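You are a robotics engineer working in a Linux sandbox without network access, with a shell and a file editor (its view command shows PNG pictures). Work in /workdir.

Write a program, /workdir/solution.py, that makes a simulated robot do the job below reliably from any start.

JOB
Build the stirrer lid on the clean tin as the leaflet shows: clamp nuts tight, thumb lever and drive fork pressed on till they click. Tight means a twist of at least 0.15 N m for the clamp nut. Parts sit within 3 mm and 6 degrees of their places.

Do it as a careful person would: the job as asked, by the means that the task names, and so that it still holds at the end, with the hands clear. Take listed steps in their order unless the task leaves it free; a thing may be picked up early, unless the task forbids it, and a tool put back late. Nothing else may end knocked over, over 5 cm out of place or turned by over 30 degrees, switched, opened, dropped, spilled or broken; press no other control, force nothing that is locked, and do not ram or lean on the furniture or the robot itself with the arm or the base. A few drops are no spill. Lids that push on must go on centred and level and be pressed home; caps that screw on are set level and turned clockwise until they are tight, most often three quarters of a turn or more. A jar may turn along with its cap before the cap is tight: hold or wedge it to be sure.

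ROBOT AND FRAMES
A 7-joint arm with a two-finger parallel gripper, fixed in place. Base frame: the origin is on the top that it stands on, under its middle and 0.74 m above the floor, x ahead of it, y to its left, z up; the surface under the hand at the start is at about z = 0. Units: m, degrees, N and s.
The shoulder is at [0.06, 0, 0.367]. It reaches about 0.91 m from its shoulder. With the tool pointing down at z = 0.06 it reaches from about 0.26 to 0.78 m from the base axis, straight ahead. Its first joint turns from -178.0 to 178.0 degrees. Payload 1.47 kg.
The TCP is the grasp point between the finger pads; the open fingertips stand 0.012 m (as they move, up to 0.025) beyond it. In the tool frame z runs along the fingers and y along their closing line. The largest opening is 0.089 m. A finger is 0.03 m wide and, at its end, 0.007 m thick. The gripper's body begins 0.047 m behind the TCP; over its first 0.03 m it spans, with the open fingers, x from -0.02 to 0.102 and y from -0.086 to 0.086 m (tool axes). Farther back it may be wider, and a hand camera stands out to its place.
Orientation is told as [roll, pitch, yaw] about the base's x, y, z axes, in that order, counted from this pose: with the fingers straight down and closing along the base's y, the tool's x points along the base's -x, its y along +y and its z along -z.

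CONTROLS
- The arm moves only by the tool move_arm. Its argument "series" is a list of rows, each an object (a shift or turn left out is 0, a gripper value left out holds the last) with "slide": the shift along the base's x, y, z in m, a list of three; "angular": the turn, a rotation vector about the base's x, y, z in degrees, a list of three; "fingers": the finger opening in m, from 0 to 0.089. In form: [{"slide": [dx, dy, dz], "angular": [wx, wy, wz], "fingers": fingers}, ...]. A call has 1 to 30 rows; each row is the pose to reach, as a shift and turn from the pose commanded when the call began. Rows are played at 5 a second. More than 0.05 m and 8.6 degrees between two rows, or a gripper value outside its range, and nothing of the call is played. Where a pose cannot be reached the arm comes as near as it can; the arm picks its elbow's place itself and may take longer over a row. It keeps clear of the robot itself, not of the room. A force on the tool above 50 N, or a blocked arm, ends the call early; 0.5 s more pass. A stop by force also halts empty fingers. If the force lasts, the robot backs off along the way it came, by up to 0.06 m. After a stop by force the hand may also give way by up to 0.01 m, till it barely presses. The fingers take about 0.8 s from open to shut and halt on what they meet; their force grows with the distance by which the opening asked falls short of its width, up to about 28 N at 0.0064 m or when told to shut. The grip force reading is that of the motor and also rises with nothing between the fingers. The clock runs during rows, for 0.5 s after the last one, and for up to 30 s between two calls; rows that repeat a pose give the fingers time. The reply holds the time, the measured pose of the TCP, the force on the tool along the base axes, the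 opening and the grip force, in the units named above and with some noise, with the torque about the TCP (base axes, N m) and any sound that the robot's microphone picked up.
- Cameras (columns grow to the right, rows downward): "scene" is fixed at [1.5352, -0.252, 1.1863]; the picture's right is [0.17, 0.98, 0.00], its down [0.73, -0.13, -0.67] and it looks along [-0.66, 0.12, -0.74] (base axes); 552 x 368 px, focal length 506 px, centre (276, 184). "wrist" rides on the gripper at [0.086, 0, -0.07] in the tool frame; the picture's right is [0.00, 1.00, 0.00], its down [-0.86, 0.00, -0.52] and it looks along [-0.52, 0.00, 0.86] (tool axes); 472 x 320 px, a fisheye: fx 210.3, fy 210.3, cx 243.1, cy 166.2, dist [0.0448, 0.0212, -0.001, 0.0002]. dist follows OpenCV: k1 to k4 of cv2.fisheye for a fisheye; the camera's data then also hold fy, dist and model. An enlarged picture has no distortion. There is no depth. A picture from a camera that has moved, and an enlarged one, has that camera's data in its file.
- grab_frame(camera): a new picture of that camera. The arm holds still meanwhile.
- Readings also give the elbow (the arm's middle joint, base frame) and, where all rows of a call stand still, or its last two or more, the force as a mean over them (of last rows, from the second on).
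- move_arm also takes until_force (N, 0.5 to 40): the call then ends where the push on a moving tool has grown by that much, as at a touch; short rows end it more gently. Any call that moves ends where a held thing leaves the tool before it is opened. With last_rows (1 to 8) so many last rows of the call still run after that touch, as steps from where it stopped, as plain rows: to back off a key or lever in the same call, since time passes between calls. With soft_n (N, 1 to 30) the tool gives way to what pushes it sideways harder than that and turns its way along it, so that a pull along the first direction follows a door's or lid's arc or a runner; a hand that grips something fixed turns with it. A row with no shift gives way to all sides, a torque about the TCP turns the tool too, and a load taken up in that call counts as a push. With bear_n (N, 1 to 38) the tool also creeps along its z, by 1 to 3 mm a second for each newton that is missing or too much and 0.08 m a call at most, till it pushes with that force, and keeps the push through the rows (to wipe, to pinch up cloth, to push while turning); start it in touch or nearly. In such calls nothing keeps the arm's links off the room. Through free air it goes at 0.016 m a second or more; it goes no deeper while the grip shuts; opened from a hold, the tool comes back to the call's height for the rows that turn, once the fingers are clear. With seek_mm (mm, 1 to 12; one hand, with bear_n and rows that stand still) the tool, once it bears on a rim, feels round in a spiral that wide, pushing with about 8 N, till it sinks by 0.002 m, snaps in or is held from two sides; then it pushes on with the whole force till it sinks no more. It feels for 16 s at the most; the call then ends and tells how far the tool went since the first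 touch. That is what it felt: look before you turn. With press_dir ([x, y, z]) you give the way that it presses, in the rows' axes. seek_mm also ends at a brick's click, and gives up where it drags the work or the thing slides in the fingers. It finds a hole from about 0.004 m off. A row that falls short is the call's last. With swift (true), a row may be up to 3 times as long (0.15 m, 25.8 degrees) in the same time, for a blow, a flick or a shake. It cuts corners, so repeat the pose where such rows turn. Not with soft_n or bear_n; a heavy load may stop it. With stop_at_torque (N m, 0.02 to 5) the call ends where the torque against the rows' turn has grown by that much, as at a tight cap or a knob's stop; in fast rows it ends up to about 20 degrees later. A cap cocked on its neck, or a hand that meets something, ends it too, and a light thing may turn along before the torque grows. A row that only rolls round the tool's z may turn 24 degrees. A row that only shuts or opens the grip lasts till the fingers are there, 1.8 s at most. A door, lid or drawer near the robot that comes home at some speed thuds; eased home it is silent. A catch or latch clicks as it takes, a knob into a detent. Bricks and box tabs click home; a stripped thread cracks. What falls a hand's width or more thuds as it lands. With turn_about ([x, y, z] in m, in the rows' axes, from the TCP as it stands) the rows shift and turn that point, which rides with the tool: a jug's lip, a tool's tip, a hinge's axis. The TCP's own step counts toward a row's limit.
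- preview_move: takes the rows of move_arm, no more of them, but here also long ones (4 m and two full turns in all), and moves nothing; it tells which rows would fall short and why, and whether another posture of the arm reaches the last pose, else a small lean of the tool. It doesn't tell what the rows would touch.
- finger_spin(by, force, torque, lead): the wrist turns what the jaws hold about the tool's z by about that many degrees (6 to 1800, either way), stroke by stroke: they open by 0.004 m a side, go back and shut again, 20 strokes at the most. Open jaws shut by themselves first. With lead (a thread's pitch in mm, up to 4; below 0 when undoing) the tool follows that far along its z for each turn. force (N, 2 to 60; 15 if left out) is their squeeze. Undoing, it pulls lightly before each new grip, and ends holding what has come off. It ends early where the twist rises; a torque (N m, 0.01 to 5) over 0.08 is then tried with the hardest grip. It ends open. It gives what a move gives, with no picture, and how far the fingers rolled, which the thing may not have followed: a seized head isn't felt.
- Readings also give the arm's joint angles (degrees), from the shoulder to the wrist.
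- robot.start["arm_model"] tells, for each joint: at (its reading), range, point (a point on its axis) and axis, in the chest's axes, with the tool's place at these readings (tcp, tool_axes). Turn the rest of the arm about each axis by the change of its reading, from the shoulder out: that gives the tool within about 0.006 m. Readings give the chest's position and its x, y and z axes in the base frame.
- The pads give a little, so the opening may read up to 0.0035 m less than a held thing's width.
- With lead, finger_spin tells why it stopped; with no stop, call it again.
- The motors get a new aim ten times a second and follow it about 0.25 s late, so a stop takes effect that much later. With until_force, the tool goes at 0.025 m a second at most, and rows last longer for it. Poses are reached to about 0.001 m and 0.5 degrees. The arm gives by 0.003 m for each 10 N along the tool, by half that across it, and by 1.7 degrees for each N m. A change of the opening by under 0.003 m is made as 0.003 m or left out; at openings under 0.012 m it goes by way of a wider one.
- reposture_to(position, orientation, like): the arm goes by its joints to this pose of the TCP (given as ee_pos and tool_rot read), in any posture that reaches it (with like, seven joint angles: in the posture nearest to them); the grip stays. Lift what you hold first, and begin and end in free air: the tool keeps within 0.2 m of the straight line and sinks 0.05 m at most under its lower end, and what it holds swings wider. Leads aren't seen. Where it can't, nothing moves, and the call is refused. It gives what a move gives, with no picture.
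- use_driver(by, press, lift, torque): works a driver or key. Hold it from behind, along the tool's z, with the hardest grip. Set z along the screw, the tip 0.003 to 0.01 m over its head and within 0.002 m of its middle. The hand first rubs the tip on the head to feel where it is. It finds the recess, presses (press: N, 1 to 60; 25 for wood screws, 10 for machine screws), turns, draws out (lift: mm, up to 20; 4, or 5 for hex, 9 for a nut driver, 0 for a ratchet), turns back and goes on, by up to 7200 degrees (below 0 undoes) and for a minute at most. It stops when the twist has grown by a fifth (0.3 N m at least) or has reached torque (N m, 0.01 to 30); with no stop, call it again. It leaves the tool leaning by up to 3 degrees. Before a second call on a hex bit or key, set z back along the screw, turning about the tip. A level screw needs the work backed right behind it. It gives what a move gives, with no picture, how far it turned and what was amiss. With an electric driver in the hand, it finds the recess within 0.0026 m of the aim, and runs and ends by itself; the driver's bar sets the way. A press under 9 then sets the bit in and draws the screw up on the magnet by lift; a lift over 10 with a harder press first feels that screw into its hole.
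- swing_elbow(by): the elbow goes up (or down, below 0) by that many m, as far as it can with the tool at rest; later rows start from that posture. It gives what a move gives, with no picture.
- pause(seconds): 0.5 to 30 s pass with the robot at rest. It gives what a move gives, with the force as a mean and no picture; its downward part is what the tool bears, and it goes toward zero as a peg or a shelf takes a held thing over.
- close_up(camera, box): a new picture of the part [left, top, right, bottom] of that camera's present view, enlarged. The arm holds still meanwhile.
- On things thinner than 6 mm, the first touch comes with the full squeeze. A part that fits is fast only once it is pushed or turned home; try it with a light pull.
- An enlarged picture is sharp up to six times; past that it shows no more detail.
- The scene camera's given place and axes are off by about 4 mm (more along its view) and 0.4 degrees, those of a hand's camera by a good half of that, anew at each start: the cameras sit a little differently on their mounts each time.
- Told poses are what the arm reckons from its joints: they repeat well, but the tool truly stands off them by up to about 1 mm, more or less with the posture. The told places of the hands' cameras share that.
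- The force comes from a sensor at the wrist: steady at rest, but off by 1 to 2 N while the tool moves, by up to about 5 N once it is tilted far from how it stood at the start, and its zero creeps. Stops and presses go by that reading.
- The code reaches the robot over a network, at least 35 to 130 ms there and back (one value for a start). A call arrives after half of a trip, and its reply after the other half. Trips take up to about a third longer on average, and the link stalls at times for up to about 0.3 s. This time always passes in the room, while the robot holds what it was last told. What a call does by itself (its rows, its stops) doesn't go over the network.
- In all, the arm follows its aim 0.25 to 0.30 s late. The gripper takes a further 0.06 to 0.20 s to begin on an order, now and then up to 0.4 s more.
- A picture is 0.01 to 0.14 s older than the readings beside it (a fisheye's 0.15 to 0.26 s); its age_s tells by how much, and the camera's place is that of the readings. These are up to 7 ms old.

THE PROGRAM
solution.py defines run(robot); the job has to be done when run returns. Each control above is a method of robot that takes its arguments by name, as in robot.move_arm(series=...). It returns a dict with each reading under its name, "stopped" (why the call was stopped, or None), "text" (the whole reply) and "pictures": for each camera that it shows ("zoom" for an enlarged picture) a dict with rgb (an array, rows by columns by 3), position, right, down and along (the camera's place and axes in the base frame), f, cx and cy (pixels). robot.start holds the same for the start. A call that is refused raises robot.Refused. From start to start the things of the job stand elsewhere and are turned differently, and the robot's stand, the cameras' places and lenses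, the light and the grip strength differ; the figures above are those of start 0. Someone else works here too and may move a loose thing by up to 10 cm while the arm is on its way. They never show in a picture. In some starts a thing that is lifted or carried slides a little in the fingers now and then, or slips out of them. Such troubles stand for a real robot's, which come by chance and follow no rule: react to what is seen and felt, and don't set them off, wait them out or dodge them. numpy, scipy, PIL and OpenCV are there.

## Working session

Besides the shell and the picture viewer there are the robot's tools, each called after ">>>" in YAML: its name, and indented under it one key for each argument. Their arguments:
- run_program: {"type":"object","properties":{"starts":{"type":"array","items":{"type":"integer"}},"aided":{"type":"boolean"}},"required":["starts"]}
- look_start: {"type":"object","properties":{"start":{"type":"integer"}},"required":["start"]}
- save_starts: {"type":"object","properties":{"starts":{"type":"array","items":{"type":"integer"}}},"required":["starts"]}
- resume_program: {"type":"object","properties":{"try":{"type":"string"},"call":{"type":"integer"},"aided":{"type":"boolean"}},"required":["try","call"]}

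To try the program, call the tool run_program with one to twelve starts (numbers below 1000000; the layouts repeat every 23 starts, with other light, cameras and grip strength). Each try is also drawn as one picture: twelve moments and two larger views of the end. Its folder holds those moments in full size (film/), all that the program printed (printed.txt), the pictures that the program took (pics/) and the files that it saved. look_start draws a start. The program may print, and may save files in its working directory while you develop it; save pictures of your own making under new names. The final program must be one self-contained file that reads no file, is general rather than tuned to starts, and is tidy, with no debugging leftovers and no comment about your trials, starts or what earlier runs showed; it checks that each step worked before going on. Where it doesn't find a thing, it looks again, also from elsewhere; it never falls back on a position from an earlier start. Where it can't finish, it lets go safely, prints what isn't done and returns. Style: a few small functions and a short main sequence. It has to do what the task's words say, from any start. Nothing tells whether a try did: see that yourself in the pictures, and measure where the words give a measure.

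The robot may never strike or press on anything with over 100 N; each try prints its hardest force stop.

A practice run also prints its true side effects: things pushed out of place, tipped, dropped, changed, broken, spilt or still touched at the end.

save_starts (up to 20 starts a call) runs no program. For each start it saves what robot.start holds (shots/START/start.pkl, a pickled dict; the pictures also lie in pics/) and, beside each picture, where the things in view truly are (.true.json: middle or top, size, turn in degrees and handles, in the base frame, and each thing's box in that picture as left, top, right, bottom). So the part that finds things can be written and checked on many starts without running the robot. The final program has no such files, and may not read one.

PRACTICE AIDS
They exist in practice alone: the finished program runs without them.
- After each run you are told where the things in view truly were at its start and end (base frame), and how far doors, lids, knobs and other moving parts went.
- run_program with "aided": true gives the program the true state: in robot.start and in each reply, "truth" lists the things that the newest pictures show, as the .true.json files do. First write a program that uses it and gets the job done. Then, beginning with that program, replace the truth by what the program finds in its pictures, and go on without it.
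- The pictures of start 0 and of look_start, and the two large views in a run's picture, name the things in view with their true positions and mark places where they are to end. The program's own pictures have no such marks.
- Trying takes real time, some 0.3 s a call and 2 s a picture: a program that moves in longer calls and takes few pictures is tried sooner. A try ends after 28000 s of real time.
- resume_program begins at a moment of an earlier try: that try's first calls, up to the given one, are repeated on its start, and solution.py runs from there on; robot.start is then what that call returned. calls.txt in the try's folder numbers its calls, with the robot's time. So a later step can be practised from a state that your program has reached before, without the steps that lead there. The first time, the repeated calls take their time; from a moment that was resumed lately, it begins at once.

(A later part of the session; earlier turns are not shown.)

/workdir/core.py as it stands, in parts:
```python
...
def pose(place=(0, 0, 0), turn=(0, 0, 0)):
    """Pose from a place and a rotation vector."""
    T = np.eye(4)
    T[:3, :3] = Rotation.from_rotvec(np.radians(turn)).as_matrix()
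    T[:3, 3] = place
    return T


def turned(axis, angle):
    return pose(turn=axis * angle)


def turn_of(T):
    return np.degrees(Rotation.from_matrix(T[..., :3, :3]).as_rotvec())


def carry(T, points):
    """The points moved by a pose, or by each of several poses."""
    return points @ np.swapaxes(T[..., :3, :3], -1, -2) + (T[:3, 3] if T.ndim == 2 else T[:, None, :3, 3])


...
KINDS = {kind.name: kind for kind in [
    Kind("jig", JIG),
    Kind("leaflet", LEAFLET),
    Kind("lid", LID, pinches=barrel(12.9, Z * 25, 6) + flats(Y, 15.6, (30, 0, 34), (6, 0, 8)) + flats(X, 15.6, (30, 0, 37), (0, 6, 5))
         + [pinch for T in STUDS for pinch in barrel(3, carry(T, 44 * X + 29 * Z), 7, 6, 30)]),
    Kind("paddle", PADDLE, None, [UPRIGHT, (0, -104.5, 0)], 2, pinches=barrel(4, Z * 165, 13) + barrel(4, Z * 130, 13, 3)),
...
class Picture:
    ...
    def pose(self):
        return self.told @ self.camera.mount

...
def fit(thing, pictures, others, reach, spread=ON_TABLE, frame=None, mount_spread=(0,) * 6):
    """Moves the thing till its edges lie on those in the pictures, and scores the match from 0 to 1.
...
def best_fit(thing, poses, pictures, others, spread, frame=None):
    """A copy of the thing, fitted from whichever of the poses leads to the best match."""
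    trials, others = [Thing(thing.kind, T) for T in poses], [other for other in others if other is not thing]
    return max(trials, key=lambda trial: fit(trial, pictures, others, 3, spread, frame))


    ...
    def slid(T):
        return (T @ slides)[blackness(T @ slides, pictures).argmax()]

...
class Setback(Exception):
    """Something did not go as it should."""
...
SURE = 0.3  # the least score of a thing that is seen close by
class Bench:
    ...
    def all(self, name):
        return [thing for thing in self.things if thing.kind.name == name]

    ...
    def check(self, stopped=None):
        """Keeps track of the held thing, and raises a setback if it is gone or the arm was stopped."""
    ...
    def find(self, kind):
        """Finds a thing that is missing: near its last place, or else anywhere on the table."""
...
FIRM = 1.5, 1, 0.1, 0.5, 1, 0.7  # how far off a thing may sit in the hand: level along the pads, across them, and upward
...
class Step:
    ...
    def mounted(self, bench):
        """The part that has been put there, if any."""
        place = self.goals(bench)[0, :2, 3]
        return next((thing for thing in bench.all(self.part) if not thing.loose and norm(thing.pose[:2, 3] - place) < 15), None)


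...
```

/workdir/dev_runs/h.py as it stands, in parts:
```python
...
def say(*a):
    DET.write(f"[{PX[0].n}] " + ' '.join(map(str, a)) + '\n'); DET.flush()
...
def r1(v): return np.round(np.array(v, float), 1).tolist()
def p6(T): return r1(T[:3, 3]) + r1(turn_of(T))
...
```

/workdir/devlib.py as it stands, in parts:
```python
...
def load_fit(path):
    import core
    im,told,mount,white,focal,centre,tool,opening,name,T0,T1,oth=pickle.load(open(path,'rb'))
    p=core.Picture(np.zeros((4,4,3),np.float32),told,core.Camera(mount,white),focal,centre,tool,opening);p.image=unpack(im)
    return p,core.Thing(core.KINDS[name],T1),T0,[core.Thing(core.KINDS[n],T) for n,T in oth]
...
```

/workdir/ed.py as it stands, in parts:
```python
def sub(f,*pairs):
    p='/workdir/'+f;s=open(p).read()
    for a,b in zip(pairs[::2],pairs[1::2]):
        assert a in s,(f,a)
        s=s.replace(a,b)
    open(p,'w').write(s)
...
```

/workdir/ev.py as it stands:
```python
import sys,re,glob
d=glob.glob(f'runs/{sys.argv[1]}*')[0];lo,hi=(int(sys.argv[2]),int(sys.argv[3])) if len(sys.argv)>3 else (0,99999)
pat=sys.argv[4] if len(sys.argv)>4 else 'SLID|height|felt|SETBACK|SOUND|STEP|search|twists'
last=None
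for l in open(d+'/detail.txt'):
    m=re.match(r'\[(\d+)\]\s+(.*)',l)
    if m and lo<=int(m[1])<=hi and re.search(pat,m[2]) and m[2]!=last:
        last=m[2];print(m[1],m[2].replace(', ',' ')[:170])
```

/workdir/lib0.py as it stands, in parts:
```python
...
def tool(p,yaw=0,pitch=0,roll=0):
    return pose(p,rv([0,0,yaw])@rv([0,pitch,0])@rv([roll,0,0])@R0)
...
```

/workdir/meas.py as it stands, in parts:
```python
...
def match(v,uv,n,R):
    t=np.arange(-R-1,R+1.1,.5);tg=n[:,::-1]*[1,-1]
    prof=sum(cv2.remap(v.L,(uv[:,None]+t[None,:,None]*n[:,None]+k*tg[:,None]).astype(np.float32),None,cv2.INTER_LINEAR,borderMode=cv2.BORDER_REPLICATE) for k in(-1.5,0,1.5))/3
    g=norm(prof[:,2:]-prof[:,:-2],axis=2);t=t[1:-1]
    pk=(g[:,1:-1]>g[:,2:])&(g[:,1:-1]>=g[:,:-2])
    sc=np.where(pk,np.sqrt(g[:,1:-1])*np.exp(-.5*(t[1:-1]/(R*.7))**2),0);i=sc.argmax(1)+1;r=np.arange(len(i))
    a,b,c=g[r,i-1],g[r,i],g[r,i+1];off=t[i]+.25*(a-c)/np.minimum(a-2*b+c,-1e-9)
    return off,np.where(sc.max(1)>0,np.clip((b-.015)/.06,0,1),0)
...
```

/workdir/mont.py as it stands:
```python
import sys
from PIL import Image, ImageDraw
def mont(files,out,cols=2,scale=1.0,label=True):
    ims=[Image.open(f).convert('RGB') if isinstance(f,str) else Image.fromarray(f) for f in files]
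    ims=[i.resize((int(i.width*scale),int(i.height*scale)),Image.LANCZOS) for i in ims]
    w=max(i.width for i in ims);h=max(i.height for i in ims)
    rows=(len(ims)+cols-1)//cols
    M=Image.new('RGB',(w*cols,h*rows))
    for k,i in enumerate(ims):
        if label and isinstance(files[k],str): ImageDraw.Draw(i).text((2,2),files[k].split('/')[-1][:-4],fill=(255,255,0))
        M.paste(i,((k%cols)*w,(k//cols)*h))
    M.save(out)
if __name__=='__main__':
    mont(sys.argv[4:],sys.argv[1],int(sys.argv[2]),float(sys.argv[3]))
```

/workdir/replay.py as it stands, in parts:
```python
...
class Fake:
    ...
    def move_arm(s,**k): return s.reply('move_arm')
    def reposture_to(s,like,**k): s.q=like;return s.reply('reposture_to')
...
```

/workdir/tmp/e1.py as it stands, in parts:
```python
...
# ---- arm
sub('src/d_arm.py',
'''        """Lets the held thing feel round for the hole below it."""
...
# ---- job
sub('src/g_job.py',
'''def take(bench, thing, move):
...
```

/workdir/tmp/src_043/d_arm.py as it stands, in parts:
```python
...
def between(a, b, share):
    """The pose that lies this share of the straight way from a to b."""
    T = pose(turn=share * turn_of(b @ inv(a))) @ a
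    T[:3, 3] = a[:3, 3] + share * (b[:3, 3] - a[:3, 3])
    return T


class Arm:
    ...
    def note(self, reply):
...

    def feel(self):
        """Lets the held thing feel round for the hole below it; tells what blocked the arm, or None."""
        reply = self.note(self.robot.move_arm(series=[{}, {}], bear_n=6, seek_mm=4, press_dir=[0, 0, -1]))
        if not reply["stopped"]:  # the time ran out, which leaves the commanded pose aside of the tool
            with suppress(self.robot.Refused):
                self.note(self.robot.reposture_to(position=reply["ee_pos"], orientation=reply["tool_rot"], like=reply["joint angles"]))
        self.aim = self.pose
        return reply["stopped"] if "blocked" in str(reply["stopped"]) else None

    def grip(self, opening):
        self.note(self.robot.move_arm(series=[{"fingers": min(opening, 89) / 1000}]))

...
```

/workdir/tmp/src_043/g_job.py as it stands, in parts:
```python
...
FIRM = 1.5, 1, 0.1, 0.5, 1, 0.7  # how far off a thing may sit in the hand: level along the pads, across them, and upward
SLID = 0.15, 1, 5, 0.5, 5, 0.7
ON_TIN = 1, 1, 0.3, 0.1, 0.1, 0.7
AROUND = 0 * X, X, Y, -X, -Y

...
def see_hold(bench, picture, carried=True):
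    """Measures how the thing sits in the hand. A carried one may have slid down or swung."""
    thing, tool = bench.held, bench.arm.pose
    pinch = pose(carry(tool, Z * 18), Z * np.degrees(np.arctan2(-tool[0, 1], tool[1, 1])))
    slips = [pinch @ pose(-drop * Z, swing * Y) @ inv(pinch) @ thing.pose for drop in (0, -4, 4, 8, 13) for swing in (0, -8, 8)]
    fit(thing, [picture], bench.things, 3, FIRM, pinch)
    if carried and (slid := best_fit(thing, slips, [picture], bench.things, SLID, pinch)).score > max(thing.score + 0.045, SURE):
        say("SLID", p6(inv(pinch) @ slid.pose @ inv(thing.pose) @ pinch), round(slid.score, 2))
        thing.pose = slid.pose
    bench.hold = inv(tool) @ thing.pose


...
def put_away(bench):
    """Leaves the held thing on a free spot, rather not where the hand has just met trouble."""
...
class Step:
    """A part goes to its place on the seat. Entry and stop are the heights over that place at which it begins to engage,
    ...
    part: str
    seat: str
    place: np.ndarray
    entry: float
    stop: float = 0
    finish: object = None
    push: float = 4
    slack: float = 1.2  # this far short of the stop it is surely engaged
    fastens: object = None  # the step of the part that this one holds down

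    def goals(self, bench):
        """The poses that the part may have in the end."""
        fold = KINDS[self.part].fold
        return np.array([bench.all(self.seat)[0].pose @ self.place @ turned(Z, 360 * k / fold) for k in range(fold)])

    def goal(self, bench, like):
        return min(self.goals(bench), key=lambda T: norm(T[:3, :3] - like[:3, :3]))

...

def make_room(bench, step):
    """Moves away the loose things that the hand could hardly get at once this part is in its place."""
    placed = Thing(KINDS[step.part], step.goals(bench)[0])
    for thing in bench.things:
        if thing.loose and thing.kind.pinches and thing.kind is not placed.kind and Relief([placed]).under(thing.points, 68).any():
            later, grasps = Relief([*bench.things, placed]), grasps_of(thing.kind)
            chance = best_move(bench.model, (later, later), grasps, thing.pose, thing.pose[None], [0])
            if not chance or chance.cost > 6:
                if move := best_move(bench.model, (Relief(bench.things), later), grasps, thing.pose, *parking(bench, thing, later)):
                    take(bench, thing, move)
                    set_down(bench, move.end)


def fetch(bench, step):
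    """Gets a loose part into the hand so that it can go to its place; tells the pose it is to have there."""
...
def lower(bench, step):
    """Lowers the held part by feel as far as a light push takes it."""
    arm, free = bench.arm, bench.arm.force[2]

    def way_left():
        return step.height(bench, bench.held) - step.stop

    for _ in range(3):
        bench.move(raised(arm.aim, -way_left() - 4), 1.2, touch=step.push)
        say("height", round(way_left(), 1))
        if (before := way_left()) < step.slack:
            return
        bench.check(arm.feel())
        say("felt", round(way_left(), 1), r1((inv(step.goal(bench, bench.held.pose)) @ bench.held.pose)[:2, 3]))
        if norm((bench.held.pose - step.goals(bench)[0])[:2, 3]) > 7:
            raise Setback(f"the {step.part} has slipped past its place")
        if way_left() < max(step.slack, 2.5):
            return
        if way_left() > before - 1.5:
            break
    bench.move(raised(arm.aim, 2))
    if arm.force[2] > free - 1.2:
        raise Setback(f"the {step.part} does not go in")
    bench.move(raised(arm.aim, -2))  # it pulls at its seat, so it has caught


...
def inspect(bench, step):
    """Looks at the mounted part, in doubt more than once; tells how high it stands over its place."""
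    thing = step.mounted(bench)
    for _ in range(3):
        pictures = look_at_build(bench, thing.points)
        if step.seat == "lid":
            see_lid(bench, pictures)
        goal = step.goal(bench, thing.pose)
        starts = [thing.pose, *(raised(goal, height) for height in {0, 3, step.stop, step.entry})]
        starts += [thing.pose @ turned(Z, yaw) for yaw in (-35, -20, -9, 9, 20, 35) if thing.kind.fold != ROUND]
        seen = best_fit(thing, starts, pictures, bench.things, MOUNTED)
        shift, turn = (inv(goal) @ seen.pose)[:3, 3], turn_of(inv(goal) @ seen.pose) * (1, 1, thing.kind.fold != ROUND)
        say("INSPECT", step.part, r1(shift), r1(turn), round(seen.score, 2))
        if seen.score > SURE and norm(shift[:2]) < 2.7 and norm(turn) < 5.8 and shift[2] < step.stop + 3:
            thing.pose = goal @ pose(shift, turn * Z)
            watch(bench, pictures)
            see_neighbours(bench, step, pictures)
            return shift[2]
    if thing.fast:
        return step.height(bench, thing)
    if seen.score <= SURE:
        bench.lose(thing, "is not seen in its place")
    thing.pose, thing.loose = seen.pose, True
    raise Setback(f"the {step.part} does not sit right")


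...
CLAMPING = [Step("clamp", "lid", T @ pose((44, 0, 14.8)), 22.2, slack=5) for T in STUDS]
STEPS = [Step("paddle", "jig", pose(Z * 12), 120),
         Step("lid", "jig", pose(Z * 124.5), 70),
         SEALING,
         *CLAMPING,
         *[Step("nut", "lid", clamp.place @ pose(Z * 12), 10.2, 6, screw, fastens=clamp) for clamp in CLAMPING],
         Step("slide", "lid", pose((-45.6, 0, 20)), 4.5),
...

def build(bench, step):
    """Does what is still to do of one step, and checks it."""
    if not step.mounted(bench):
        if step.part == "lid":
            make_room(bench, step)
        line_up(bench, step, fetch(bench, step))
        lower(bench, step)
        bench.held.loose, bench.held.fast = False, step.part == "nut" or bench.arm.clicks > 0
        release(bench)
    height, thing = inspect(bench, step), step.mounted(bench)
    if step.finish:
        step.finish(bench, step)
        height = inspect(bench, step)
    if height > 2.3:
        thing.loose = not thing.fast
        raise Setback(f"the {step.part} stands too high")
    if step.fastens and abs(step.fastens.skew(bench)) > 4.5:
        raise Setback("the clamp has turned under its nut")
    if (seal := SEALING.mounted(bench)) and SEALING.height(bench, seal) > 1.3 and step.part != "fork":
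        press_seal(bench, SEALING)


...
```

```bash
cd /workdir && grep -h "INSPECT paddle" runs/0{25,26,31,37,44}*/detail.txt | sed 's/.*paddle//' | awk '{printf "%s %s; ", $6,$7}'; echo; cat > tmp/lidroll.py <<'E'
import sys; sys.path.insert(0,'/workdir')
from devlib import *
from core import *
import re,os
for d in sorted(glob.glob('runs/0[34]*/detail.txt'))[int(sys.argv[1])::2]:
    out=[]
    for l in open(d):
        if (m:=re.match(r'\[(\d+)\]\s+fit lid n1.*hand',l)) and os.path.exists(f:=f'{os.path.dirname(d)}/f{int(m[1]):04d}_lid.pkl'):
            p,t,T0,oth=load_fit(f); tool=p.tool
            pinch = pose(carry(tool, Z * 18), Z * np.degrees(np.arctan2(-tool[0, 1], tool[1, 1])))
            s0=fit(t,[p],oth,1,FIRM,pinch)
            u=best_fit(t,[pinch@turned(Z,y)@inv(pinch)@t.pose for y in(0,-4,4,-8,8)],[p],oth,(1.5,1,.1,.5,1,3),pinch)
            out.append(f'{s0:.2f}>{u.score:.2f} y{turn_of(u.pose@inv(t.pose))[2]:.1f} d{norm((u.pose-t.pose)[:3,3]):.1f}')
    if out: print(d[5:-11],*out,sep=' | ',flush=True)
E
(./py tmp/lidroll.py 0 > tmp/o0.txt &  ./py tmp/lidroll.py 1 > tmp/o1.txt; wait); cat tmp/o0.txt tmp/o1.txt | sort
```

```text
0.4] 0.6; 1.5] 0.56; -0.0] 0.61; 0.8] 0.61; 0.6] 0.58; 0.5] 0.66; -0.5] 0.65; -0.8] 0.69; -0.1] 0.64; -1.0] 0.65; -0.2] 0.59; -1.1] 0.61; -0.2] 0.64; -0.7] 0.67; 0.7] 0.64; 0.0] 0.66; -0.5] 0.59; -0.4] 0.62; -0.0] 0.63; 0.1] 0.6; 0.9] 0.65; 0.5] 0.63; 0.1] 0.55; 1.0] 0.67; -0.4] 0.66; -6.7] 0.66; -2.1] 0.67; -1.2] 0.63; 1.1] 0.57; 0.7] 0.62; -0.6] 0.53; -1.8] 0.67; 
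031_start1 | 0.67>0.67 y0.0 d0.0 | 0.68>0.69 y-0.0 d0.0 | 0.69>0.69 y-0.0 d0.0 | 0.67>0.67 y0.0 d0.0
031_start25 | 0.70>0.70 y0.0 d0.0 | 0.70>0.70 y0.1 d0.0 | 0.71>0.71 y0.0 d0.0 | 0.71>0.71 y0.0 d0.0
031_start26 | 0.66>0.66 y0.0 d0.1 | 0.66>0.66 y-0.0 d0.1 | 0.66>0.66 y0.0 d0.0 | 0.65>0.64 y0.0 d0.0
031_start30 | 0.65>0.65 y-0.0 d0.1 | 0.68>0.68 y-0.0 d0.0 | 0.69>0.69 y-0.0 d0.0 | 0.69>0.69 y-0.0 d0.0
031_start31 | 0.52>0.53 y-0.1 d0.1 | 0.49>0.48 y-0.0 d0.5 | 0.55>0.54 y-0.0 d0.2 | 0.55>0.55 y-0.0 d0.2
031_start9 | 0.70>0.70 y0.0 d0.0 | 0.72>0.72 y-0.0 d0.0 | 0.72>0.72 y0.0 d0.0 | 0.72>0.72 y-0.0 d0.0
037_start46 | 0.59>0.66 y2.6 d0.5 | 0.61>0.63 y0.5 d0.0 | 0.63>0.63 y0.0 d0.0 | 0.62>0.62 y0.0 d0.0
037_start47 | 0.66>0.66 y0.0 d0.0 | 0.69>0.69 y0.0 d0.0 | 0.69>0.69 y0.0 d0.0 | 0.68>0.68 y0.0 d0.0
037_start50 | 0.60>0.61 y-0.0 d0.1 | 0.64>0.64 y-0.0 d0.0 | 0.64>0.64 y-0.0 d0.0 | 0.62>0.62 y-0.0 d0.1
037_start51 | 0.71>0.71 y-0.0 d0.0 | 0.69>0.69 y-0.0 d0.0 | 0.70>0.70 y-0.0 d0.0 | 0.70>0.70 y-0.0 d0.0
037_start52 | 0.68>0.68 y0.1 d0.0 | 0.68>0.68 y0.0 d0.0 | 0.69>0.68 y-0.0 d0.0 | 0.67>0.67 y-0.0 d0.0
037_start56 | 0.56>0.56 y0.0 d0.0 | 0.53>0.53 y-0.0 d0.1 | 0.53>0.54 y-0.0 d0.0 | 0.53>0.53 y0.0 d0.0
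044_start13 | 0.45>0.66 y-2.0 d0.3 | 0.67>0.67 y-0.1 d0.1 | 0.68>0.68 y-0.0 d0.0 | 0.67>0.67 y0.0 d0.0
044_start14 | 0.57>0.57 y0.0 d0.0 | 0.58>0.59 y-0.0 d0.0 | 0.59>0.59 y-0.0 d0.0 | 0.58>0.58 y0.0 d0.1
044_start16 | 0.70>0.70 y-0.0 d0.0 | 0.69>0.69 y-0.0 d0.0 | 0.69>0.69 y-0.0 d0.0 | 0.69>0.69 y-0.0 d0.0
```

```bash
cd /workdir && python3 - <<'E'
from ed import *
between('src/d_arm.py','    def feel(self):','    def grip(', '''    def bear(self, **options):
        """Lets the held thing sink under a steady light push; tells what blocked the arm, or None."""
        reply = self.note(self.robot.move_arm(series=[{}] * (2 if options else 10), bear_n=6, press_dir=[0, 0, -1], **options))
        if not reply["stopped"]:  # the commanded pose is left aside of the tool
            with suppress(self.robot.Refused):
                self.note(self.robot.reposture_to(position=reply["ee_pos"], orientation=reply["tool_rot"], like=reply["joint angles"]))
        self.aim = self.pose
        return reply["stopped"] if "blocked" in str(reply["stopped"]) else None

''')
sub('src/g_job.py',
'''SLID = 0.15, 1, 5, 0.5, 5, 0.7
''','''SLID = 0.15, 1, 5, 0.5, 5, 0.7
ROLLED = 1.5, 1, 0.1, 0.5, 1, 3
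''',
'''    """Measures how the thing sits in the hand. A carried one may have slid down or swung."""''',
'''    """Measures how the thing sits in the hand. A carried one may have slid down or swung, and the lid rolls on its hub."""''',
'''        thing.pose = slid.pose
''','''        thing.pose, thing.score = slid.pose, slid.score
    if thing.kind.name == "lid":
        rolls = [pinch @ turned(Z, angle) @ inv(pinch) @ thing.pose for angle in (0, -4, 4, -8, 8, -13, 13)]
        if (rolled := best_fit(thing, rolls, [picture], bench.things, ROLLED, pinch)).score > max(thing.score, SURE):
            say("ROLLED", p6(inv(pinch) @ rolled.pose @ inv(thing.pose) @ pinch), round(rolled.score, 2))
            thing.pose = rolled.pose
''',
'''        bench.check(arm.feel())
        say("felt", round(way_left(), 1), r1((inv(step.goal(bench, bench.held.pose)) @ bench.held.pose)[:2, 3]))
''','''        bench.check(arm.bear())
        say("borne", round(way_left(), 1))
        if way_left() > max(step.slack, step.no_search):
            bench.check(arm.bear(seek_mm=4))
            say("felt", round(way_left(), 1), r1((inv(step.goal(bench, bench.held.pose)) @ bench.held.pose)[:2, 3]))
''',
'''    fastens: object = None ''','''    no_search: float = 2  # this near the stop the hand does not feel round; on the shaft that would turn the paddle
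    play: float = 5.8  # by how many degrees it may be turned in the end
    fastens: object = None ''',
'norm(turn) < 5.8 and','norm(turn) < step.play and',
'''Step("paddle", "jig", pose(Z * 12), 120),''','''Step("paddle", "jig", pose(Z * 12), 120, play=3.5),''',
'''Step("lid", "jig", pose(Z * 124.5), 70),''','''Step("lid", "jig", pose(Z * 124.5), 70, no_search=50),''',
'''def build(bench, step):
''','''def prepare_lid(bench, step):
    """Clears the way for the lid. After trouble with it, the paddle is uncovered and checked once more."""
    if bench.shunned:
        if not bench.all("lid"):
            bench.find(KINDS["lid"])
        if bench.all("lid")[0].pose[2, 3] > 100:
            fetch(bench, step)
            put_away(bench)
        build(bench, STEPS[0])
    make_room(bench, step)


def build(bench, step):
''',
'''            make_room(bench, step)
        line_up''','''            prepare_lid(bench, step)
        line_up''')
E
sed -n '/^def lower/,/^def see_lid/p' src/g_job.py; cat build.py
```

```text
def lower(bench, step):
    """Lowers the held part by feel as far as a light push takes it."""
    arm, free = bench.arm, bench.arm.force[2]

    def way_left():
        return step.height(bench, bench.held) - step.stop

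    for _ in range(3):
        bench.move(raised(arm.aim, -way_left() - 4), 1.2, touch=step.push)
        say("height", round(way_left(), 1))
        if (before := way_left()) < step.slack:
            return
        bench.check(arm.bear())
        say("borne", round(way_left(), 1))
        if way_left() > max(step.slack, step.no_search):
            bench.check(arm.bear(seek_mm=4))
            say("felt", round(way_left(), 1), r1((inv(step.goal(bench, bench.held.pose)) @ bench.held.pose)[:2, 3]))
        if norm((bench.held.pose - step.goals(bench)[0])[:2, 3]) > 7:
            raise Setback(f"the {step.part} has slipped past its place")
        if way_left() < max(step.slack, 2.5):
            return
        if way_left() > before - 1.5:
            break
    bench.move(raised(arm.aim, 2))
    if arm.force[2] > free - 1.2:
        raise Setback(f"the {step.part} does not go in")
    bench.move(raised(arm.aim, -2))  # it pulls at its seat, so it has caught


def see_lid(bench, pictures):
import sys,glob
s=''.join(open(f).read() for f in sorted(glob.glob('/workdir/src/*.py')))
open('/workdir/core.py','w').write(s)
if len(sys.argv)>1:
    s+='\n\n'+open('/workdir/dev_runs/h.py').read()+'def run(robot):\n'+''.join('    '+l+'\n' for l in '\n'.join(sys.argv[1:]).split('\n'))
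open('/workdir/solution.py','w').write(s)
```

```bash
cd /workdir && cat >> dev_runs/h.py <<'E'
def lid_trouble(b):
    """practice only: the lid is once taken to sit wrong"""
    G = globals(); _inspect = G['inspect']; first = [b.arm.robot.start["pictures"]["scene"]["position"][2] * 1e4 % 2 < 1]
    def inspect(bench, step):
        h = _inspect(bench, step)
        if step.part == 'lid' and first[0]:
            first[0] = 0; step.mounted(bench).loose = True; raise Setback('(harness) the lid does not sit right')
        return h
    G['inspect'] = inspect
E
python3 build.py "b=begin(robot); lid_trouble(b); steps(b,0,15)" && python3 -m pyflakes core.py 2>/dev/null | head
```

```text
(no output)
```

>>> run_program:
  starts: [35,36,37,38,39,40]

```text
start 35: the program ran to its end; ended at 1679 s after 1265 calls; force stops 0; side effects: none; picture: runs/050_start35/film.png
truly, at the start (base frame, m): stirrer paddle middle [0.732, 0.162, 0.092], turned -91.0 degrees; stirrer lid middle [0.231, -0.001, 0.027], turned -6.0 degrees; shaft seal middle [0.595, -0.078, 0.007], turned -68.0 degrees; rim clamp middle [0.611, 0.166, 0.007], turned -32.0 degrees; rim clamp middle [0.621, 0.213, 0.007], turned 167.0 degrees; rim clamp middle [0.832, -0.054, 0.007], turned -116.0 degrees; rim clamp middle [0.74, 0.076, 0.007], turned -136.0 degrees; pouring slide middle [0.483, -0.018, 0.012], turned -101.0 degrees; lever spring middle [0.549, 0.164, 0.009], turned -91.0 degrees; clamp nut middle [0.561, 0.24, 0.011], turned 91.0 degrees; clamp nut middle [0.458, 0.284, 0.011], turned 100.0 degrees; clamp nut middle [0.585, 0.019, 0.011], turned -169.0 degrees; clamp nut middle [0.687, -0.077, 0.011], turned -44.0 degrees; thumb lever middle [0.343, 0.215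, 0.006], turned -1.0 degrees; drive fork middle [0.244, 0.177, 0.008], turned -125.0 degrees
truly, at the end (base frame, m): stirrer paddle middle [0.401, 0.101, 0.104], turned -3.0 degrees; stirrer lid middle [0.427, 0.101, 0.152], turned -2.0 degrees; shaft seal middle [0.401, 0.101, 0.166], turned -57.0 degrees; rim clamp middle [0.431, 0.142, 0.14], turned 53.0 degrees; rim clamp middle [0.372, 0.144, 0.14], turned 123.0 degrees; rim clamp middle [0.429, 0.059, 0.14], turned -57.0 degrees; rim clamp middle [0.371, 0.061, 0.14], turned -126.0 degrees; pouring slide middle [0.354, 0.103, 0.157], turned -2.0 degrees; lever spring middle [0.463, 0.1, 0.16], turned -99.0 degrees; clamp nut middle [0.376, 0.138, 0.166], turned 109.0 degrees; clamp nut middle [0.425, 0.065, 0.166], turned -90.0 degrees; clamp nut middle [0.427, 0.137, 0.166], turned -106.0 degrees; clamp nut middle [0.374, 0.066, 0.166], turned 141.0 degrees; thumb lever middle [0.461, 0.1, 0.176], turned -2.0 degrees; drive fork middle [0.401, 0.101, 0.198], turned 179.0 degrees
survey 69 256
Trying again: the clamp lies otherwise than it seemed.
Trying again: the clamp has turned under its nut.
done 1265 2281

start 36: the program ran to its end; ended at 1817 s after 1340 calls; force stops 1, the hardest at 50 N; side effects: none; picture: runs/050_start36/film.png
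truly, at the start (base frame, m): stirrer paddle middle [0.411, 0.15, 0.092], turned -137.0 degrees; stirrer lid middle [0.762, -0.137, 0.027], turned -108.0 degrees; shaft seal middle [0.475, -0.186, 0.007], turned 73.0 degrees; rim clamp middle [0.306, 0.117, 0.007], turned 164.0 degrees; rim clamp middle [0.298, 0.462, 0.007], turned -105.0 degrees; rim clamp middle [0.305, 0.036, 0.007], turned 61.0 degrees; rim clamp middle [0.244, -0.05, 0.007], turned -30.0 degrees; pouring slide middle [0.585, 0.133, 0.012], turned -76.0 degrees; lever spring middle [0.494, 0.244, 0.009], turned 167.0 degrees; clamp nut middle [0.68, 0.097, 0.011], turned -175.0 degrees; clamp nut middle [0.551, 0.208, 0.011], turned -32.0 degrees; clamp nut middle [0.228, 0.33, 0.011], turned -68.0 degrees; clamp nut middle [0.338, 0.004, 0.011], turned 144.0 degrees; thumb lever middle [0.673, -0.007, 0.006], turned -14.0 degrees; drive fork middle [0.712, -0.325, 0.008], turned 147.0 degrees
truly, at the end (base frame, m): stirrer lid middle [0.477, 0.017, 0.152], turned 136.0 degrees; shaft seal middle [0.497, -0.001, 0.166], turned 71.0 degrees; rim clamp middle [0.504, 0.048, 0.14], turned 79.0 degrees; rim clamp middle [0.447, -0.01, 0.14], turned -171.0 degrees; rim clamp middle [0.487, -0.051, 0.14], turned -100.0 degrees; rim clamp middle [0.545, 0.008, 0.14], turned 12.0 degrees; pouring slide middle [0.529, -0.034, 0.157], turned -44.0 degrees; clamp nut middle [0.539, 0.007, 0.166], turned -52.0 degrees; clamp nut middle [0.489, -0.045, 0.166], turned -93.0 degrees; clamp nut middle [0.453, -0.009, 0.166], turned -141.0 degrees; clamp nut middle [0.503, 0.042, 0.166], turned -115.0 degrees; thumb lever middle [0.452, 0.042, 0.176], turned 135.0 degrees; drive fork middle [0.496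, -0.001, 0.198], turned -47.0 degrees
survey 69 270
Trying again: (harness) the lid does not sit right.
Trying again: the clamp has turned under its nut.
done 1340 2454

start 37: the program ran to its end; ended at 1806 s after 1359 calls; force stops 0; side effects: none; picture: runs/050_start37/film.png
truly, at the start (base frame, m): stirrer paddle middle [0.295, 0.097, 0.092], turned 136.0 degrees; stirrer lid middle [0.832, -0.276, 0.027], turned -71.0 degrees; shaft seal middle [0.359, -0.122, 0.007], turned 49.0 degrees; rim clamp middle [0.456, 0.051, 0.007], turned 130.0 degrees; rim clamp middle [0.589, 0.047, 0.007], turned 138.0 degrees; rim clamp middle [0.469, 0.239, 0.007], turned 43.0 degrees; rim clamp middle [0.272, -0.086, 0.007], turned -176.0 degrees; pouring slide middle [0.657, -0.059, 0.012], turned -143.0 degrees; lever spring middle [0.613, 0.082, 0.009], turned 82.0 degrees; clamp nut middle [0.42, 0.111, 0.011], turned -3.0 degrees; clamp nut middle [0.375, 0.007, 0.011], turned -131.0 degrees; clamp nut middle [0.584, 0.136, 0.011], turned 4.0 degrees; clamp nut middle [0.289, 0.339, 0.011], turned -63.0 degrees; thumb lever middle [0.432, -0.222, 0.006], turned -38.0 degrees; drive fork middle [0.673, -0.376, 0.008], turned 112.0 degrees; clamp rest middle [0.424, 0.184, 0.006], turned 135.0 degrees
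truly, at the end (base frame, m): stirrer paddle middle [0.53, -0.107, 0.104], turned 134.0 degrees; stirrer lid middle [0.512, -0.088, 0.152], turned 133.0 degrees; shaft seal middle [0.531, -0.107, 0.165], turned 21.0 degrees; rim clamp middle [0.54, -0.057, 0.14], turned 80.0 degrees; rim clamp middle [0.579, -0.1, 0.14], turned 6.0 degrees; rim clamp middle [0.52, -0.157, 0.14], turned -102.0 degrees; rim clamp middle [0.48, -0.114, 0.14], turned -173.0 degrees; pouring slide middle [0.561, -0.141, 0.157], turned 133.0 degrees; clamp nut middle [0.539, -0.064, 0.166], turned -151.0 degrees; clamp nut middle [0.573, -0.101, 0.166], turned 135.0 degrees; clamp nut middle [0.486, -0.113, 0.166], turned -124.0 degrees; clamp nut middle [0.52, -0.15, 0.166], turned 130.0 degrees; thumb lever middle [0.488, -0.063, 0.176], turned 133.0 degrees; drive fork middle [0.53, -0.107, 0.198], turned 133.0 degrees
survey 69 266
Trying again: the lid lies otherwise than it seemed.
Trying again: (harness) the lid does not sit right.
Trying again: the nut slipped out of the hand.
Trying again: the spring lies otherwise than it seemed.
done 1359 2459

start 38: the program ran to its end; ended at 1846 s after 1305 calls; force stops 0; side effects: none; picture: runs/050_start38/film.png
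truly, at the start (base frame, m): stirrer paddle middle [0.312, -0.039, 0.092], turned 73.0 degrees; stirrer lid middle [0.838, -0.252, 0.027], turned 120.0 degrees; shaft seal middle [0.558, 0.13, 0.007], turned 166.0 degrees; rim clamp middle [0.58, 0.239, 0.007], turned 173.0 degrees; rim clamp middle [0.348, 0.152, 0.007], turned -35.0 degrees; rim clamp middle [0.641, 0.018, 0.007], turned 140.0 degrees; rim clamp middle [0.388, 0.19, 0.007], turned -66.0 degrees; pouring slide middle [0.433, 0.056, 0.012], turned 82.0 degrees; lever spring middle [0.193, 0.043, 0.009], turned -10.0 degrees; clamp nut middle [0.7, 0.006, 0.011], turned -81.0 degrees; clamp nut middle [0.487, 0.309, 0.011], turned -133.0 degrees; clamp nut middle [0.393, 0.338, 0.011], turned -114.0 degrees; clamp nut middle [0.21, 0.131, 0.011], turned 61.0 degrees; thumb lever middle [0.438, -0.169, 0.006], turned 152.0 degrees; drive fork middle [0.689, -0.3, 0.008], turned -38.0 degrees; clamp rest middle [0.46, 0.219, 0.006], turned 135.0 degrees
truly, at the end (base frame, m): stirrer paddle middle [0.565, -0.071, 0.104], turned 134.0 degrees; stirrer lid middle [0.546, -0.052, 0.152], turned 133.0 degrees; shaft seal middle [0.566, -0.071, 0.166], turned 131.0 degrees; rim clamp middle [0.515, -0.078, 0.14], turned -172.0 degrees; rim clamp middle [0.614, -0.064, 0.14], turned 9.0 degrees; rim clamp middle [0.575, -0.022, 0.14], turned 76.0 degrees; rim clamp middle [0.555, -0.121, 0.14], turned -102.0 degrees; pouring slide middle [0.596, -0.105, 0.157], turned -47.0 degrees; lever spring middle [0.523, -0.026, 0.16], turned -26.0 degrees; clamp nut middle [0.521, -0.078, 0.166], turned 149.0 degrees; clamp nut middle [0.608, -0.065, 0.166], turned 71.0 degrees; clamp nut middle [0.556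, -0.114, 0.166], turned 118.0 degrees; clamp nut middle [0.573, -0.028, 0.166], turned 154.0 degrees; thumb lever middle [0.523, -0.027, 0.176], turned 133.0 degrees; drive fork middle [0.565, -0.071, 0.198], turned 134.0 degrees
survey 69 259
Trying again: (harness) the lid does not sit right.
Trying again: the nut lies otherwise than it seemed.
Trying again: the lever does not go in.
done 1305 2548

start 39: the program ran to its end; ended at 1644 s after 1159 calls; force stops 0; side effects: none; picture: runs/050_start39/film.png
truly, at the start (base frame, m): stirrer paddle middle [0.25, 0.043, 0.092], turned -144.0 degrees; stirrer lid middle [0.8, -0.141, 0.027], turned 104.0 degrees; shaft seal middle [0.639, -0.238, 0.007], turned 135.0 degrees; rim clamp middle [0.636, -0.02, 0.007], turned 52.0 degrees; rim clamp middle [0.429, 0.282, 0.007], turned 60.0 degrees; rim clamp middle [0.538, 0.057, 0.007], turned -118.0 degrees; rim clamp middle [0.277, 0.146, 0.007], turned -48.0 degrees; pouring slide middle [0.611, 0.056, 0.012], turned 178.0 degrees; lever spring middle [0.373, 0.113, 0.009], turned 7.0 degrees; clamp nut middle [0.531, 0.116, 0.011], turned 96.0 degrees; clamp nut middle [0.499, 0.205, 0.011], turned -167.0 degrees; clamp nut middle [0.18, 0.133, 0.011], turned 21.0 degrees; clamp nut middle [0.389, 0.153, 0.011], turned 154.0 degrees; thumb lever middle [0.707, -0.358, 0.006], turned -36.0 degrees; drive fork middle [0.504, -0.213, 0.008], turned -75.0 degrees; leaflet middle [0.422, -0.401, 0.133], turned 138.0 degrees
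truly, at the end (base frame, m): stirrer paddle middle [0.497, -0.071, 0.104], turned 133.0 degrees; stirrer lid middle [0.478, -0.053, 0.152], turned 134.0 degrees; shaft seal middle [0.497, -0.072, 0.165], turned 135.0 degrees; rim clamp middle [0.487, -0.121, 0.14], turned -100.0 degrees; rim clamp middle [0.545, -0.063, 0.14], turned 10.0 degrees; rim clamp middle [0.447, -0.08, 0.14], turned -170.0 degrees; rim clamp middle [0.505, -0.023, 0.14], turned 79.0 degrees; pouring slide middle [0.528, -0.106, 0.157], turned 134.0 degrees; lever spring middle [0.454, -0.027, 0.16], turned -38.0 degrees; clamp nut middle [0.54, -0.065, 0.166], turned 161.0 degrees; clamp nut middle [0.488, -0.115, 0.166], turned 118.0 degrees; clamp nut middle [0.504, -0.029, 0.166], turned 142.0 degrees; clamp nut middle [0.453, -0.079, 0.166], turned 98.0 degrees; thumb lever middle [0.454, -0.028, 0.176], turned 134.0 degrees; drive fork middle [0.497, -0.071, 0.198], turned 134.0 degrees
survey 69 263
done 1159 2267

start 40: the program ran to its end; ended at 1827 s after 1340 calls; force stops 0; side effects: none; picture: runs/050_start40/film.png
truly, at the start (base frame, m): stirrer paddle middle [0.393, -0.176, 0.092], turned -34.0 degrees; stirrer lid middle [0.84, -0.312, 0.027], turned -45.0 degrees; shaft seal middle [0.773, -0.166, 0.007], turned 9.0 degrees; rim clamp middle [0.446, -0.042, 0.007], turned -163.0 degrees; rim clamp middle [0.456, 0.05, 0.007], turned 83.0 degrees; rim clamp middle [0.516, 0.181, 0.007], turned -165.0 degrees; rim clamp middle [0.419, 0.125, 0.007], turned -56.0 degrees; pouring slide middle [0.484, -0.224, 0.012], turned 67.0 degrees; lever spring middle [0.535, 0.127, 0.009], turned 140.0 degrees; clamp nut middle [0.412, 0.272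, 0.011], turned 3.0 degrees; clamp nut middle [0.681, -0.079, 0.011], turned -68.0 degrees; clamp nut middle [0.606, 0.003, 0.011], turned -17.0 degrees; clamp nut middle [0.214, -0.036, 0.011], turned -49.0 degrees; thumb lever middle [0.678, -0.369, 0.006], turned -16.0 degrees; drive fork middle [0.727, -0.459, 0.008], turned 50.0 degrees; leaflet middle [0.499, -0.491, 0.133], turned 143.0 degrees
truly, at the end (base frame, m): stirrer paddle middle [0.567, -0.142, 0.104], turned -46.0 degrees; stirrer lid middle [0.548, -0.123, 0.152], turned 134.0 degrees; shaft seal middle [0.567, -0.143, 0.165], turned -5.0 degrees; rim clamp middle [0.577, -0.094, 0.14], turned 77.0 degrees; rim clamp middle [0.557, -0.192, 0.14], turned -102.0 degrees; rim clamp middle [0.516, -0.15, 0.14], turned -171.0 degrees; rim clamp middle [0.616, -0.134, 0.14], turned 9.0 degrees; pouring slide middle [0.598, -0.176, 0.157], turned 133.0 degrees; lever spring middle [0.524, -0.098, 0.16], turned 82.0 degrees; clamp nut middle [0.61, -0.136, 0.166], turned -23.0 degrees; clamp nut middle [0.558, -0.186, 0.166], turned 114.0 degrees; clamp nut middle [0.523, -0.149, 0.166], turned 24.0 degrees; clamp nut middle [0.575, -0.099, 0.166], turned -1.0 degrees; thumb lever middle [0.524, -0.099, 0.176], turned 134.0 degrees; drive fork middle [0.567, -0.142, 0.198], turned 134.0 degrees
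survey 69 262
Trying again: (harness) the lid does not sit right.
Trying again: the clamp has turned under its nut.
Trying again: the lever lies otherwise than it seemed.
done 1340 2456
```

```bash
cd /workdir; for s in 35 36 37 38 39 40; do echo "== $s"; python3 ev.py 050_start$s 0 9999 'STEP|height|borne|felt|STOP $|SETBACK|ROLLED' | sed -E 's/^[0-9]+ //; s/height /h/; s/borne /b/; s/felt /f/; s/STEP [0-9]+ /\n/; s/STOP/TO/; s/ROLLED.* (\S+)\] (\S+)$/R\1/' | tr '\n' ' ' | sed 's/  */ /g'; echo; done; grep -n "force on the tool\b.*above\|above 50\|STOP stopped.*50" runs/050_start36/log.txt | cut -c1-400
```

```text
== 35
 paddle h-2.0 lid R0.0 R-0.0 h-0.6 seal h-2.2 clamp h2.2 clamp SETBACK the clamp lies otherwise than it seemed h2.2 clamp h2.8 clamp h1.3 nut h-0.4 nut h0.2 nut h-0.2 SETBACK the clamp has turned under its nut nut h0.6 slide h-0.6 spring h-0.2 lever h7.3 b0.3 fork h10.1 b9.4 f2.0 [-0.2 0.9] 
== 36
 paddle h-0.9 lid R-2.5 R-0.0 R0.0 h0.2 SETBACK (harness) the lid does not sit right R-0.0 R-0.0 R0.0 R-0.0 R0.0 h0.2 seal h-1.9 clamp h1.2 clamp h1.1 clamp h21.6 b0.0 clamp h0.5 nut h-0.7 nut h-0.5 nut h0.0 nut h0.1 SETBACK the clamp has turned under its nut slide h3.2 b3.1 TO f-1.0 [-1.6 -1.8] spring h1.2 lever h0.2 fork h-0.1 
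== 37
 paddle h-1.5 lid SETBACK the lid lies otherwise than it seemed R0.1 R0.0 h-0.3 SETBACK (harness) the lid does not sit right R0.0 R0.0 h0.0 seal h-0.1 clamp h-0.1 clamp h1.2 clamp h21.3 b0.3 clamp h0.5 nut h-0.0 nut h-0.2 nut h-0.0 nut SETBACK the nut slipped out of the hand h1.9 b-1.0 slide h-1.4 spring SETBACK the spring lies otherwise than it seemed h0.2 lever h-0.1 fork h-0.6 
== 38
 paddle h-1.6 lid R0.1 R-0.0 R-0.0 h-0.0 SETBACK (harness) the lid does not sit right R-0.1 R-0.0 R0.0 R-0.1 R0.0 R0.0 h0.4 seal h0.0 clamp h0.1 clamp h0.4 clamp h0.5 clamp h22.0 b22.1 f-0.9 [-1.4 0.3] nut h-0.4 nut h0.3 nut h0.0 nut SETBACK the nut lies otherwise than it seemed h0.7 slide h3.2 b3.1 TO f-0.0 [1.2 0.1] spring h10.4 b10.4 f-0.0 [-2.3 0.7] lever h7.2 b7.2 TO f7.0 [-1.0 -0.2] SETBACK the lever does not go in h0.0 fork h-1.2 
== 39
 paddle h-1.7 lid h-0.6 seal h-1.7 clamp h-0.0 clamp h0.3 clamp h-0.4 clamp h-0.1 nut h-0.3 nut h-0.4 nut h-0.8 nut h0.3 slide h4.0 b4.0 f-1.6 [2.0 2.6] spring h8.4 b-0.6 lever h0.6 fork h6.4 b6.5 f-1.7 [0.0 -0.0] 
== 40
 paddle h-1.9 lid R0.0 R-0.0 h-0.0 SETBACK (harness) the lid does not sit right R0.1 R0.0 R0.0 R-0.0 h0.6 seal h-2.2 clamp h1.4 clamp h0.5 clamp h21.9 b0.9 clamp h-0.2 nut h0.1 nut h0.3 nut h0.6 nut h0.6 SETBACK the clamp has turned under its nut slide h-0.4 spring h0.7 lever SETBACK the lever lies otherwise than it seemed h-0.6 fork h-0.7 
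1260:1260 move_arm {} rows=1 t=1718.4 ee_pos=[714.8, -324.0, 33.6] tool_rot=[0.0, 20.8, 170.0] ft_force=[-0.5, -0.4, 3.7] mean force=[-0.36, -0.15, 1.65] ft_torque=[0.1, -0.05, 0.03] width=20.0 gripper_force=28.2 STOP stopped in row 1: the force on the tool passed its limit at 50 N (the readings are from after the stop); the commanded pose is now the measured one
```

```bash
cd /workdir && grep -h "STOP" runs/050_start36/detail.txt | grep -v "sank\|STOP $" | cut -c1-140 | sed 's/row [0-9]*//' | awk '{$1="";print}' | sort | uniq -c; for s in 35 36 37 38 39 40; do echo "== $s"; grep -E "twists" runs/050_start$s/detail.txt | cut -c1-120; grep WATCH runs/050_start$s/detail.txt | tail -1; done
```

```text
      1  STOP stopped in : the force on the tool passed its limit at 50 N (the readings are from after the stop); the c
      5  STOP stopped in : the torque grew by the amount asked; the commanded pose is now the measured one
== 35
[618] twists 8 [9.9, 10.9, 12.9, 14.9, 17.9, 17.9, 22.9, 21.9]
[731] twists 8 [1.9, 12.9, 26.9, 17.9, 20.9]
[848] twists 8 [4.6, 10.6, 26.6, 19.6]
[893] twists 1 [16.0, 15.0, 20.0, 15.0, 12.0, 16.0, 16.0, 20.0]
[1030] twists 8 [10.0, 14.0, 13.0, 17.0, 25.0, 21.0]
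[1262] WATCH sea(0.5 z1.1 s8) cla(1.1 z-0.1 y-1 s8) cla(0.1 z0.0 y-1 s8) cla(1.2 z-1.2 y1 s6) cla(0.4 z0.6 y-0 s7) nut(0.5 z-0.1 s7) nut(0.2 z0.1 s7) nut(0.2 z-0.1 s6) nut(0.2 z0.2 s7) sli(0.4 z-0.2 y-0 s7) spr(1.2 z1.5 s7) lev(0.5 z0.9 y0 s8) for(0.7 z-1.6 y0 s5)
== 36
[644] twists 8 [1.5, 16.5, 18.5, 21.5, 22.5]
[765] twists 8 [16.5, 13.5, 20.5, 21.5]
[901] twists 8 [14.3, 13.2, 22.2, 17.2, 25.2]
[1047] twists 8 [7.0, 1.0, 13.0, 24.0, 23.0]
[1090] twists 1 [8.0, 17.0, 4.0, 18.0, 23.0, 21.0]
[1338] WATCH sea(1.5 z1.0 s7) cla(0.4 z-1.1 y-2 s5) cla(3.0 z-0.9 y-0 s4) cla(1.1 z1.1 y-1 s5) cla(0.4 z-0.2 y-1 s7) nut(0.6 z-0.3 s6) nut(2.1 z-1.2 s5) nut(2.0 z-0.4 s5) nut(0.3 z0.1 s7) sli(0.4 z-0.0 y1 s7) spr(1.1 z1.6 s6) lev(0.9 z1.5 y-0 s8) for(0.8 z-0.6 y-2 s6)
== 37
[674] twists 8 [15.4, 18.4, 14.4, 12.4, 23.4, 18.4, 28.4]
[787] twists 8 [14.2, 18.2, 24.2, 24.2]
[902] twists 8 [9.9, 17.9, 17.9, 22.9, 25.9]
[1097] twists 8 [14.5, 18.5, 21.5, 26.5]
[1356] WATCH sea(1.1 z-0.0 s7) cla(0.9 z-0.9 y-1 s8) cla(1.1 z-0.1 y1 s7) cla(0.4 z-0.6 y-2 s8) cla(0.9 z-0.1 y2 s8) nut(0.3 z-0.7 s6) nut(0.2 z-0.6 s6) nut(0.2 z-0.4 s7) nut(0.1 z0.3 s6) sli(0.7 z1.6 y-0 s7) spr(0.2 z0.4 s6) lev(0.4 z1.4 y-0 s8) for(0.7 z-0.5 y0 s6)
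== 38
[657] twists 8 [10.9, 11.9, 16.9, 18.9, 23.9, 21.9]
[770] twists 8 [14.5, 15.5, 26.5, 20.5]
[882] twists 8 [9.9, 8.9, 21.9, 19.9]
[1031] twists 8 [22.9, 23.9]
[1303] WATCH sea(1.3 z1.0 s7) cla(1.2 z-0.5 y1 s6) cla(0.7 z0.0 y-0 s8) cla(0.6 z-0.9 y-0 s8) cla(0.4 z-0.5 y-2 s8) nut(0.5 z-0.4 s6) nut(0.2 z-0.4 s7) nut(0.2 z-0.6 s6) nut(0.4 z-0.2 s7) sli(0.2 z-0.0 y-0 s7) spr(2.4 z0.5 s0) lev(0.5 z1.0 y-1 s7) for(0.6 z-1.4 y1 s6)
== 39
[530] twists 8 [11.0, 23.0, 25.0]
[649] twists 8 [22.6, 24.6]
[789] twists 8 [17.1, 14.1, 10.1, 18.1, 19.1, 23.1]
[926] twists 8 [9.9, 10.9, 18.9, 20.9, 25.9]
[1157] WATCH sea(0.8 z-0.0 s8) cla(0.8 z-0.7 y1 s7) cla(0.7 z-0.4 y1 s8) cla(1.0 z-0.6 y1 s8) cla(0.9 z-0.3 y-0 s8) nut(0.7 z-0.4 s7) nut(0.1 z-0.2 s7) nut(0.2 z-0.3 s7) nut(0.5 z0.1 s7) sli(1.2 z-1.0 y0 s7) spr(1.0 z0.5 s5) lev(0.4 z0.8 y0 s8) for(0.3 z-1.3 y0 s6)
== 40
[658] twists 8 [11.9, 20.9, 26.9]
[771] twists 8 [22.2, 21.2]
[885] twists 8 [14.5, 11.5, 15.5, 22.5, 20.5]
[1034] twists 8 [6.2, 9.2, 14.2, 20.2, 18.2, 18.2, 16.2, 17.2, 6.2]
[1076] twists 1 [13.0, 18.0, 21.0, 21.0]
[1337] WATCH sea(0.7 z-0.2 s8) cla(0.6 z-0.8 y0 s7) cla(0.9 z-0.9 y-1 s7) cla(0.7 z-0.9 y0 s8) cla(0.6 z-0.7 y-1 s8) nut(0.8 z-1.0 s7) nut(0.3 z-0.5 s7) nut(0.2 z-0.9 s7) nut(0.5 z-0.6 s7) sli(0.3 z-0.1 y-1 s7) spr(1.1 z1.4 s6) lev(0.5 z0.4 y0 s8) for(0.4 z-1.4 y-0 s6)
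```

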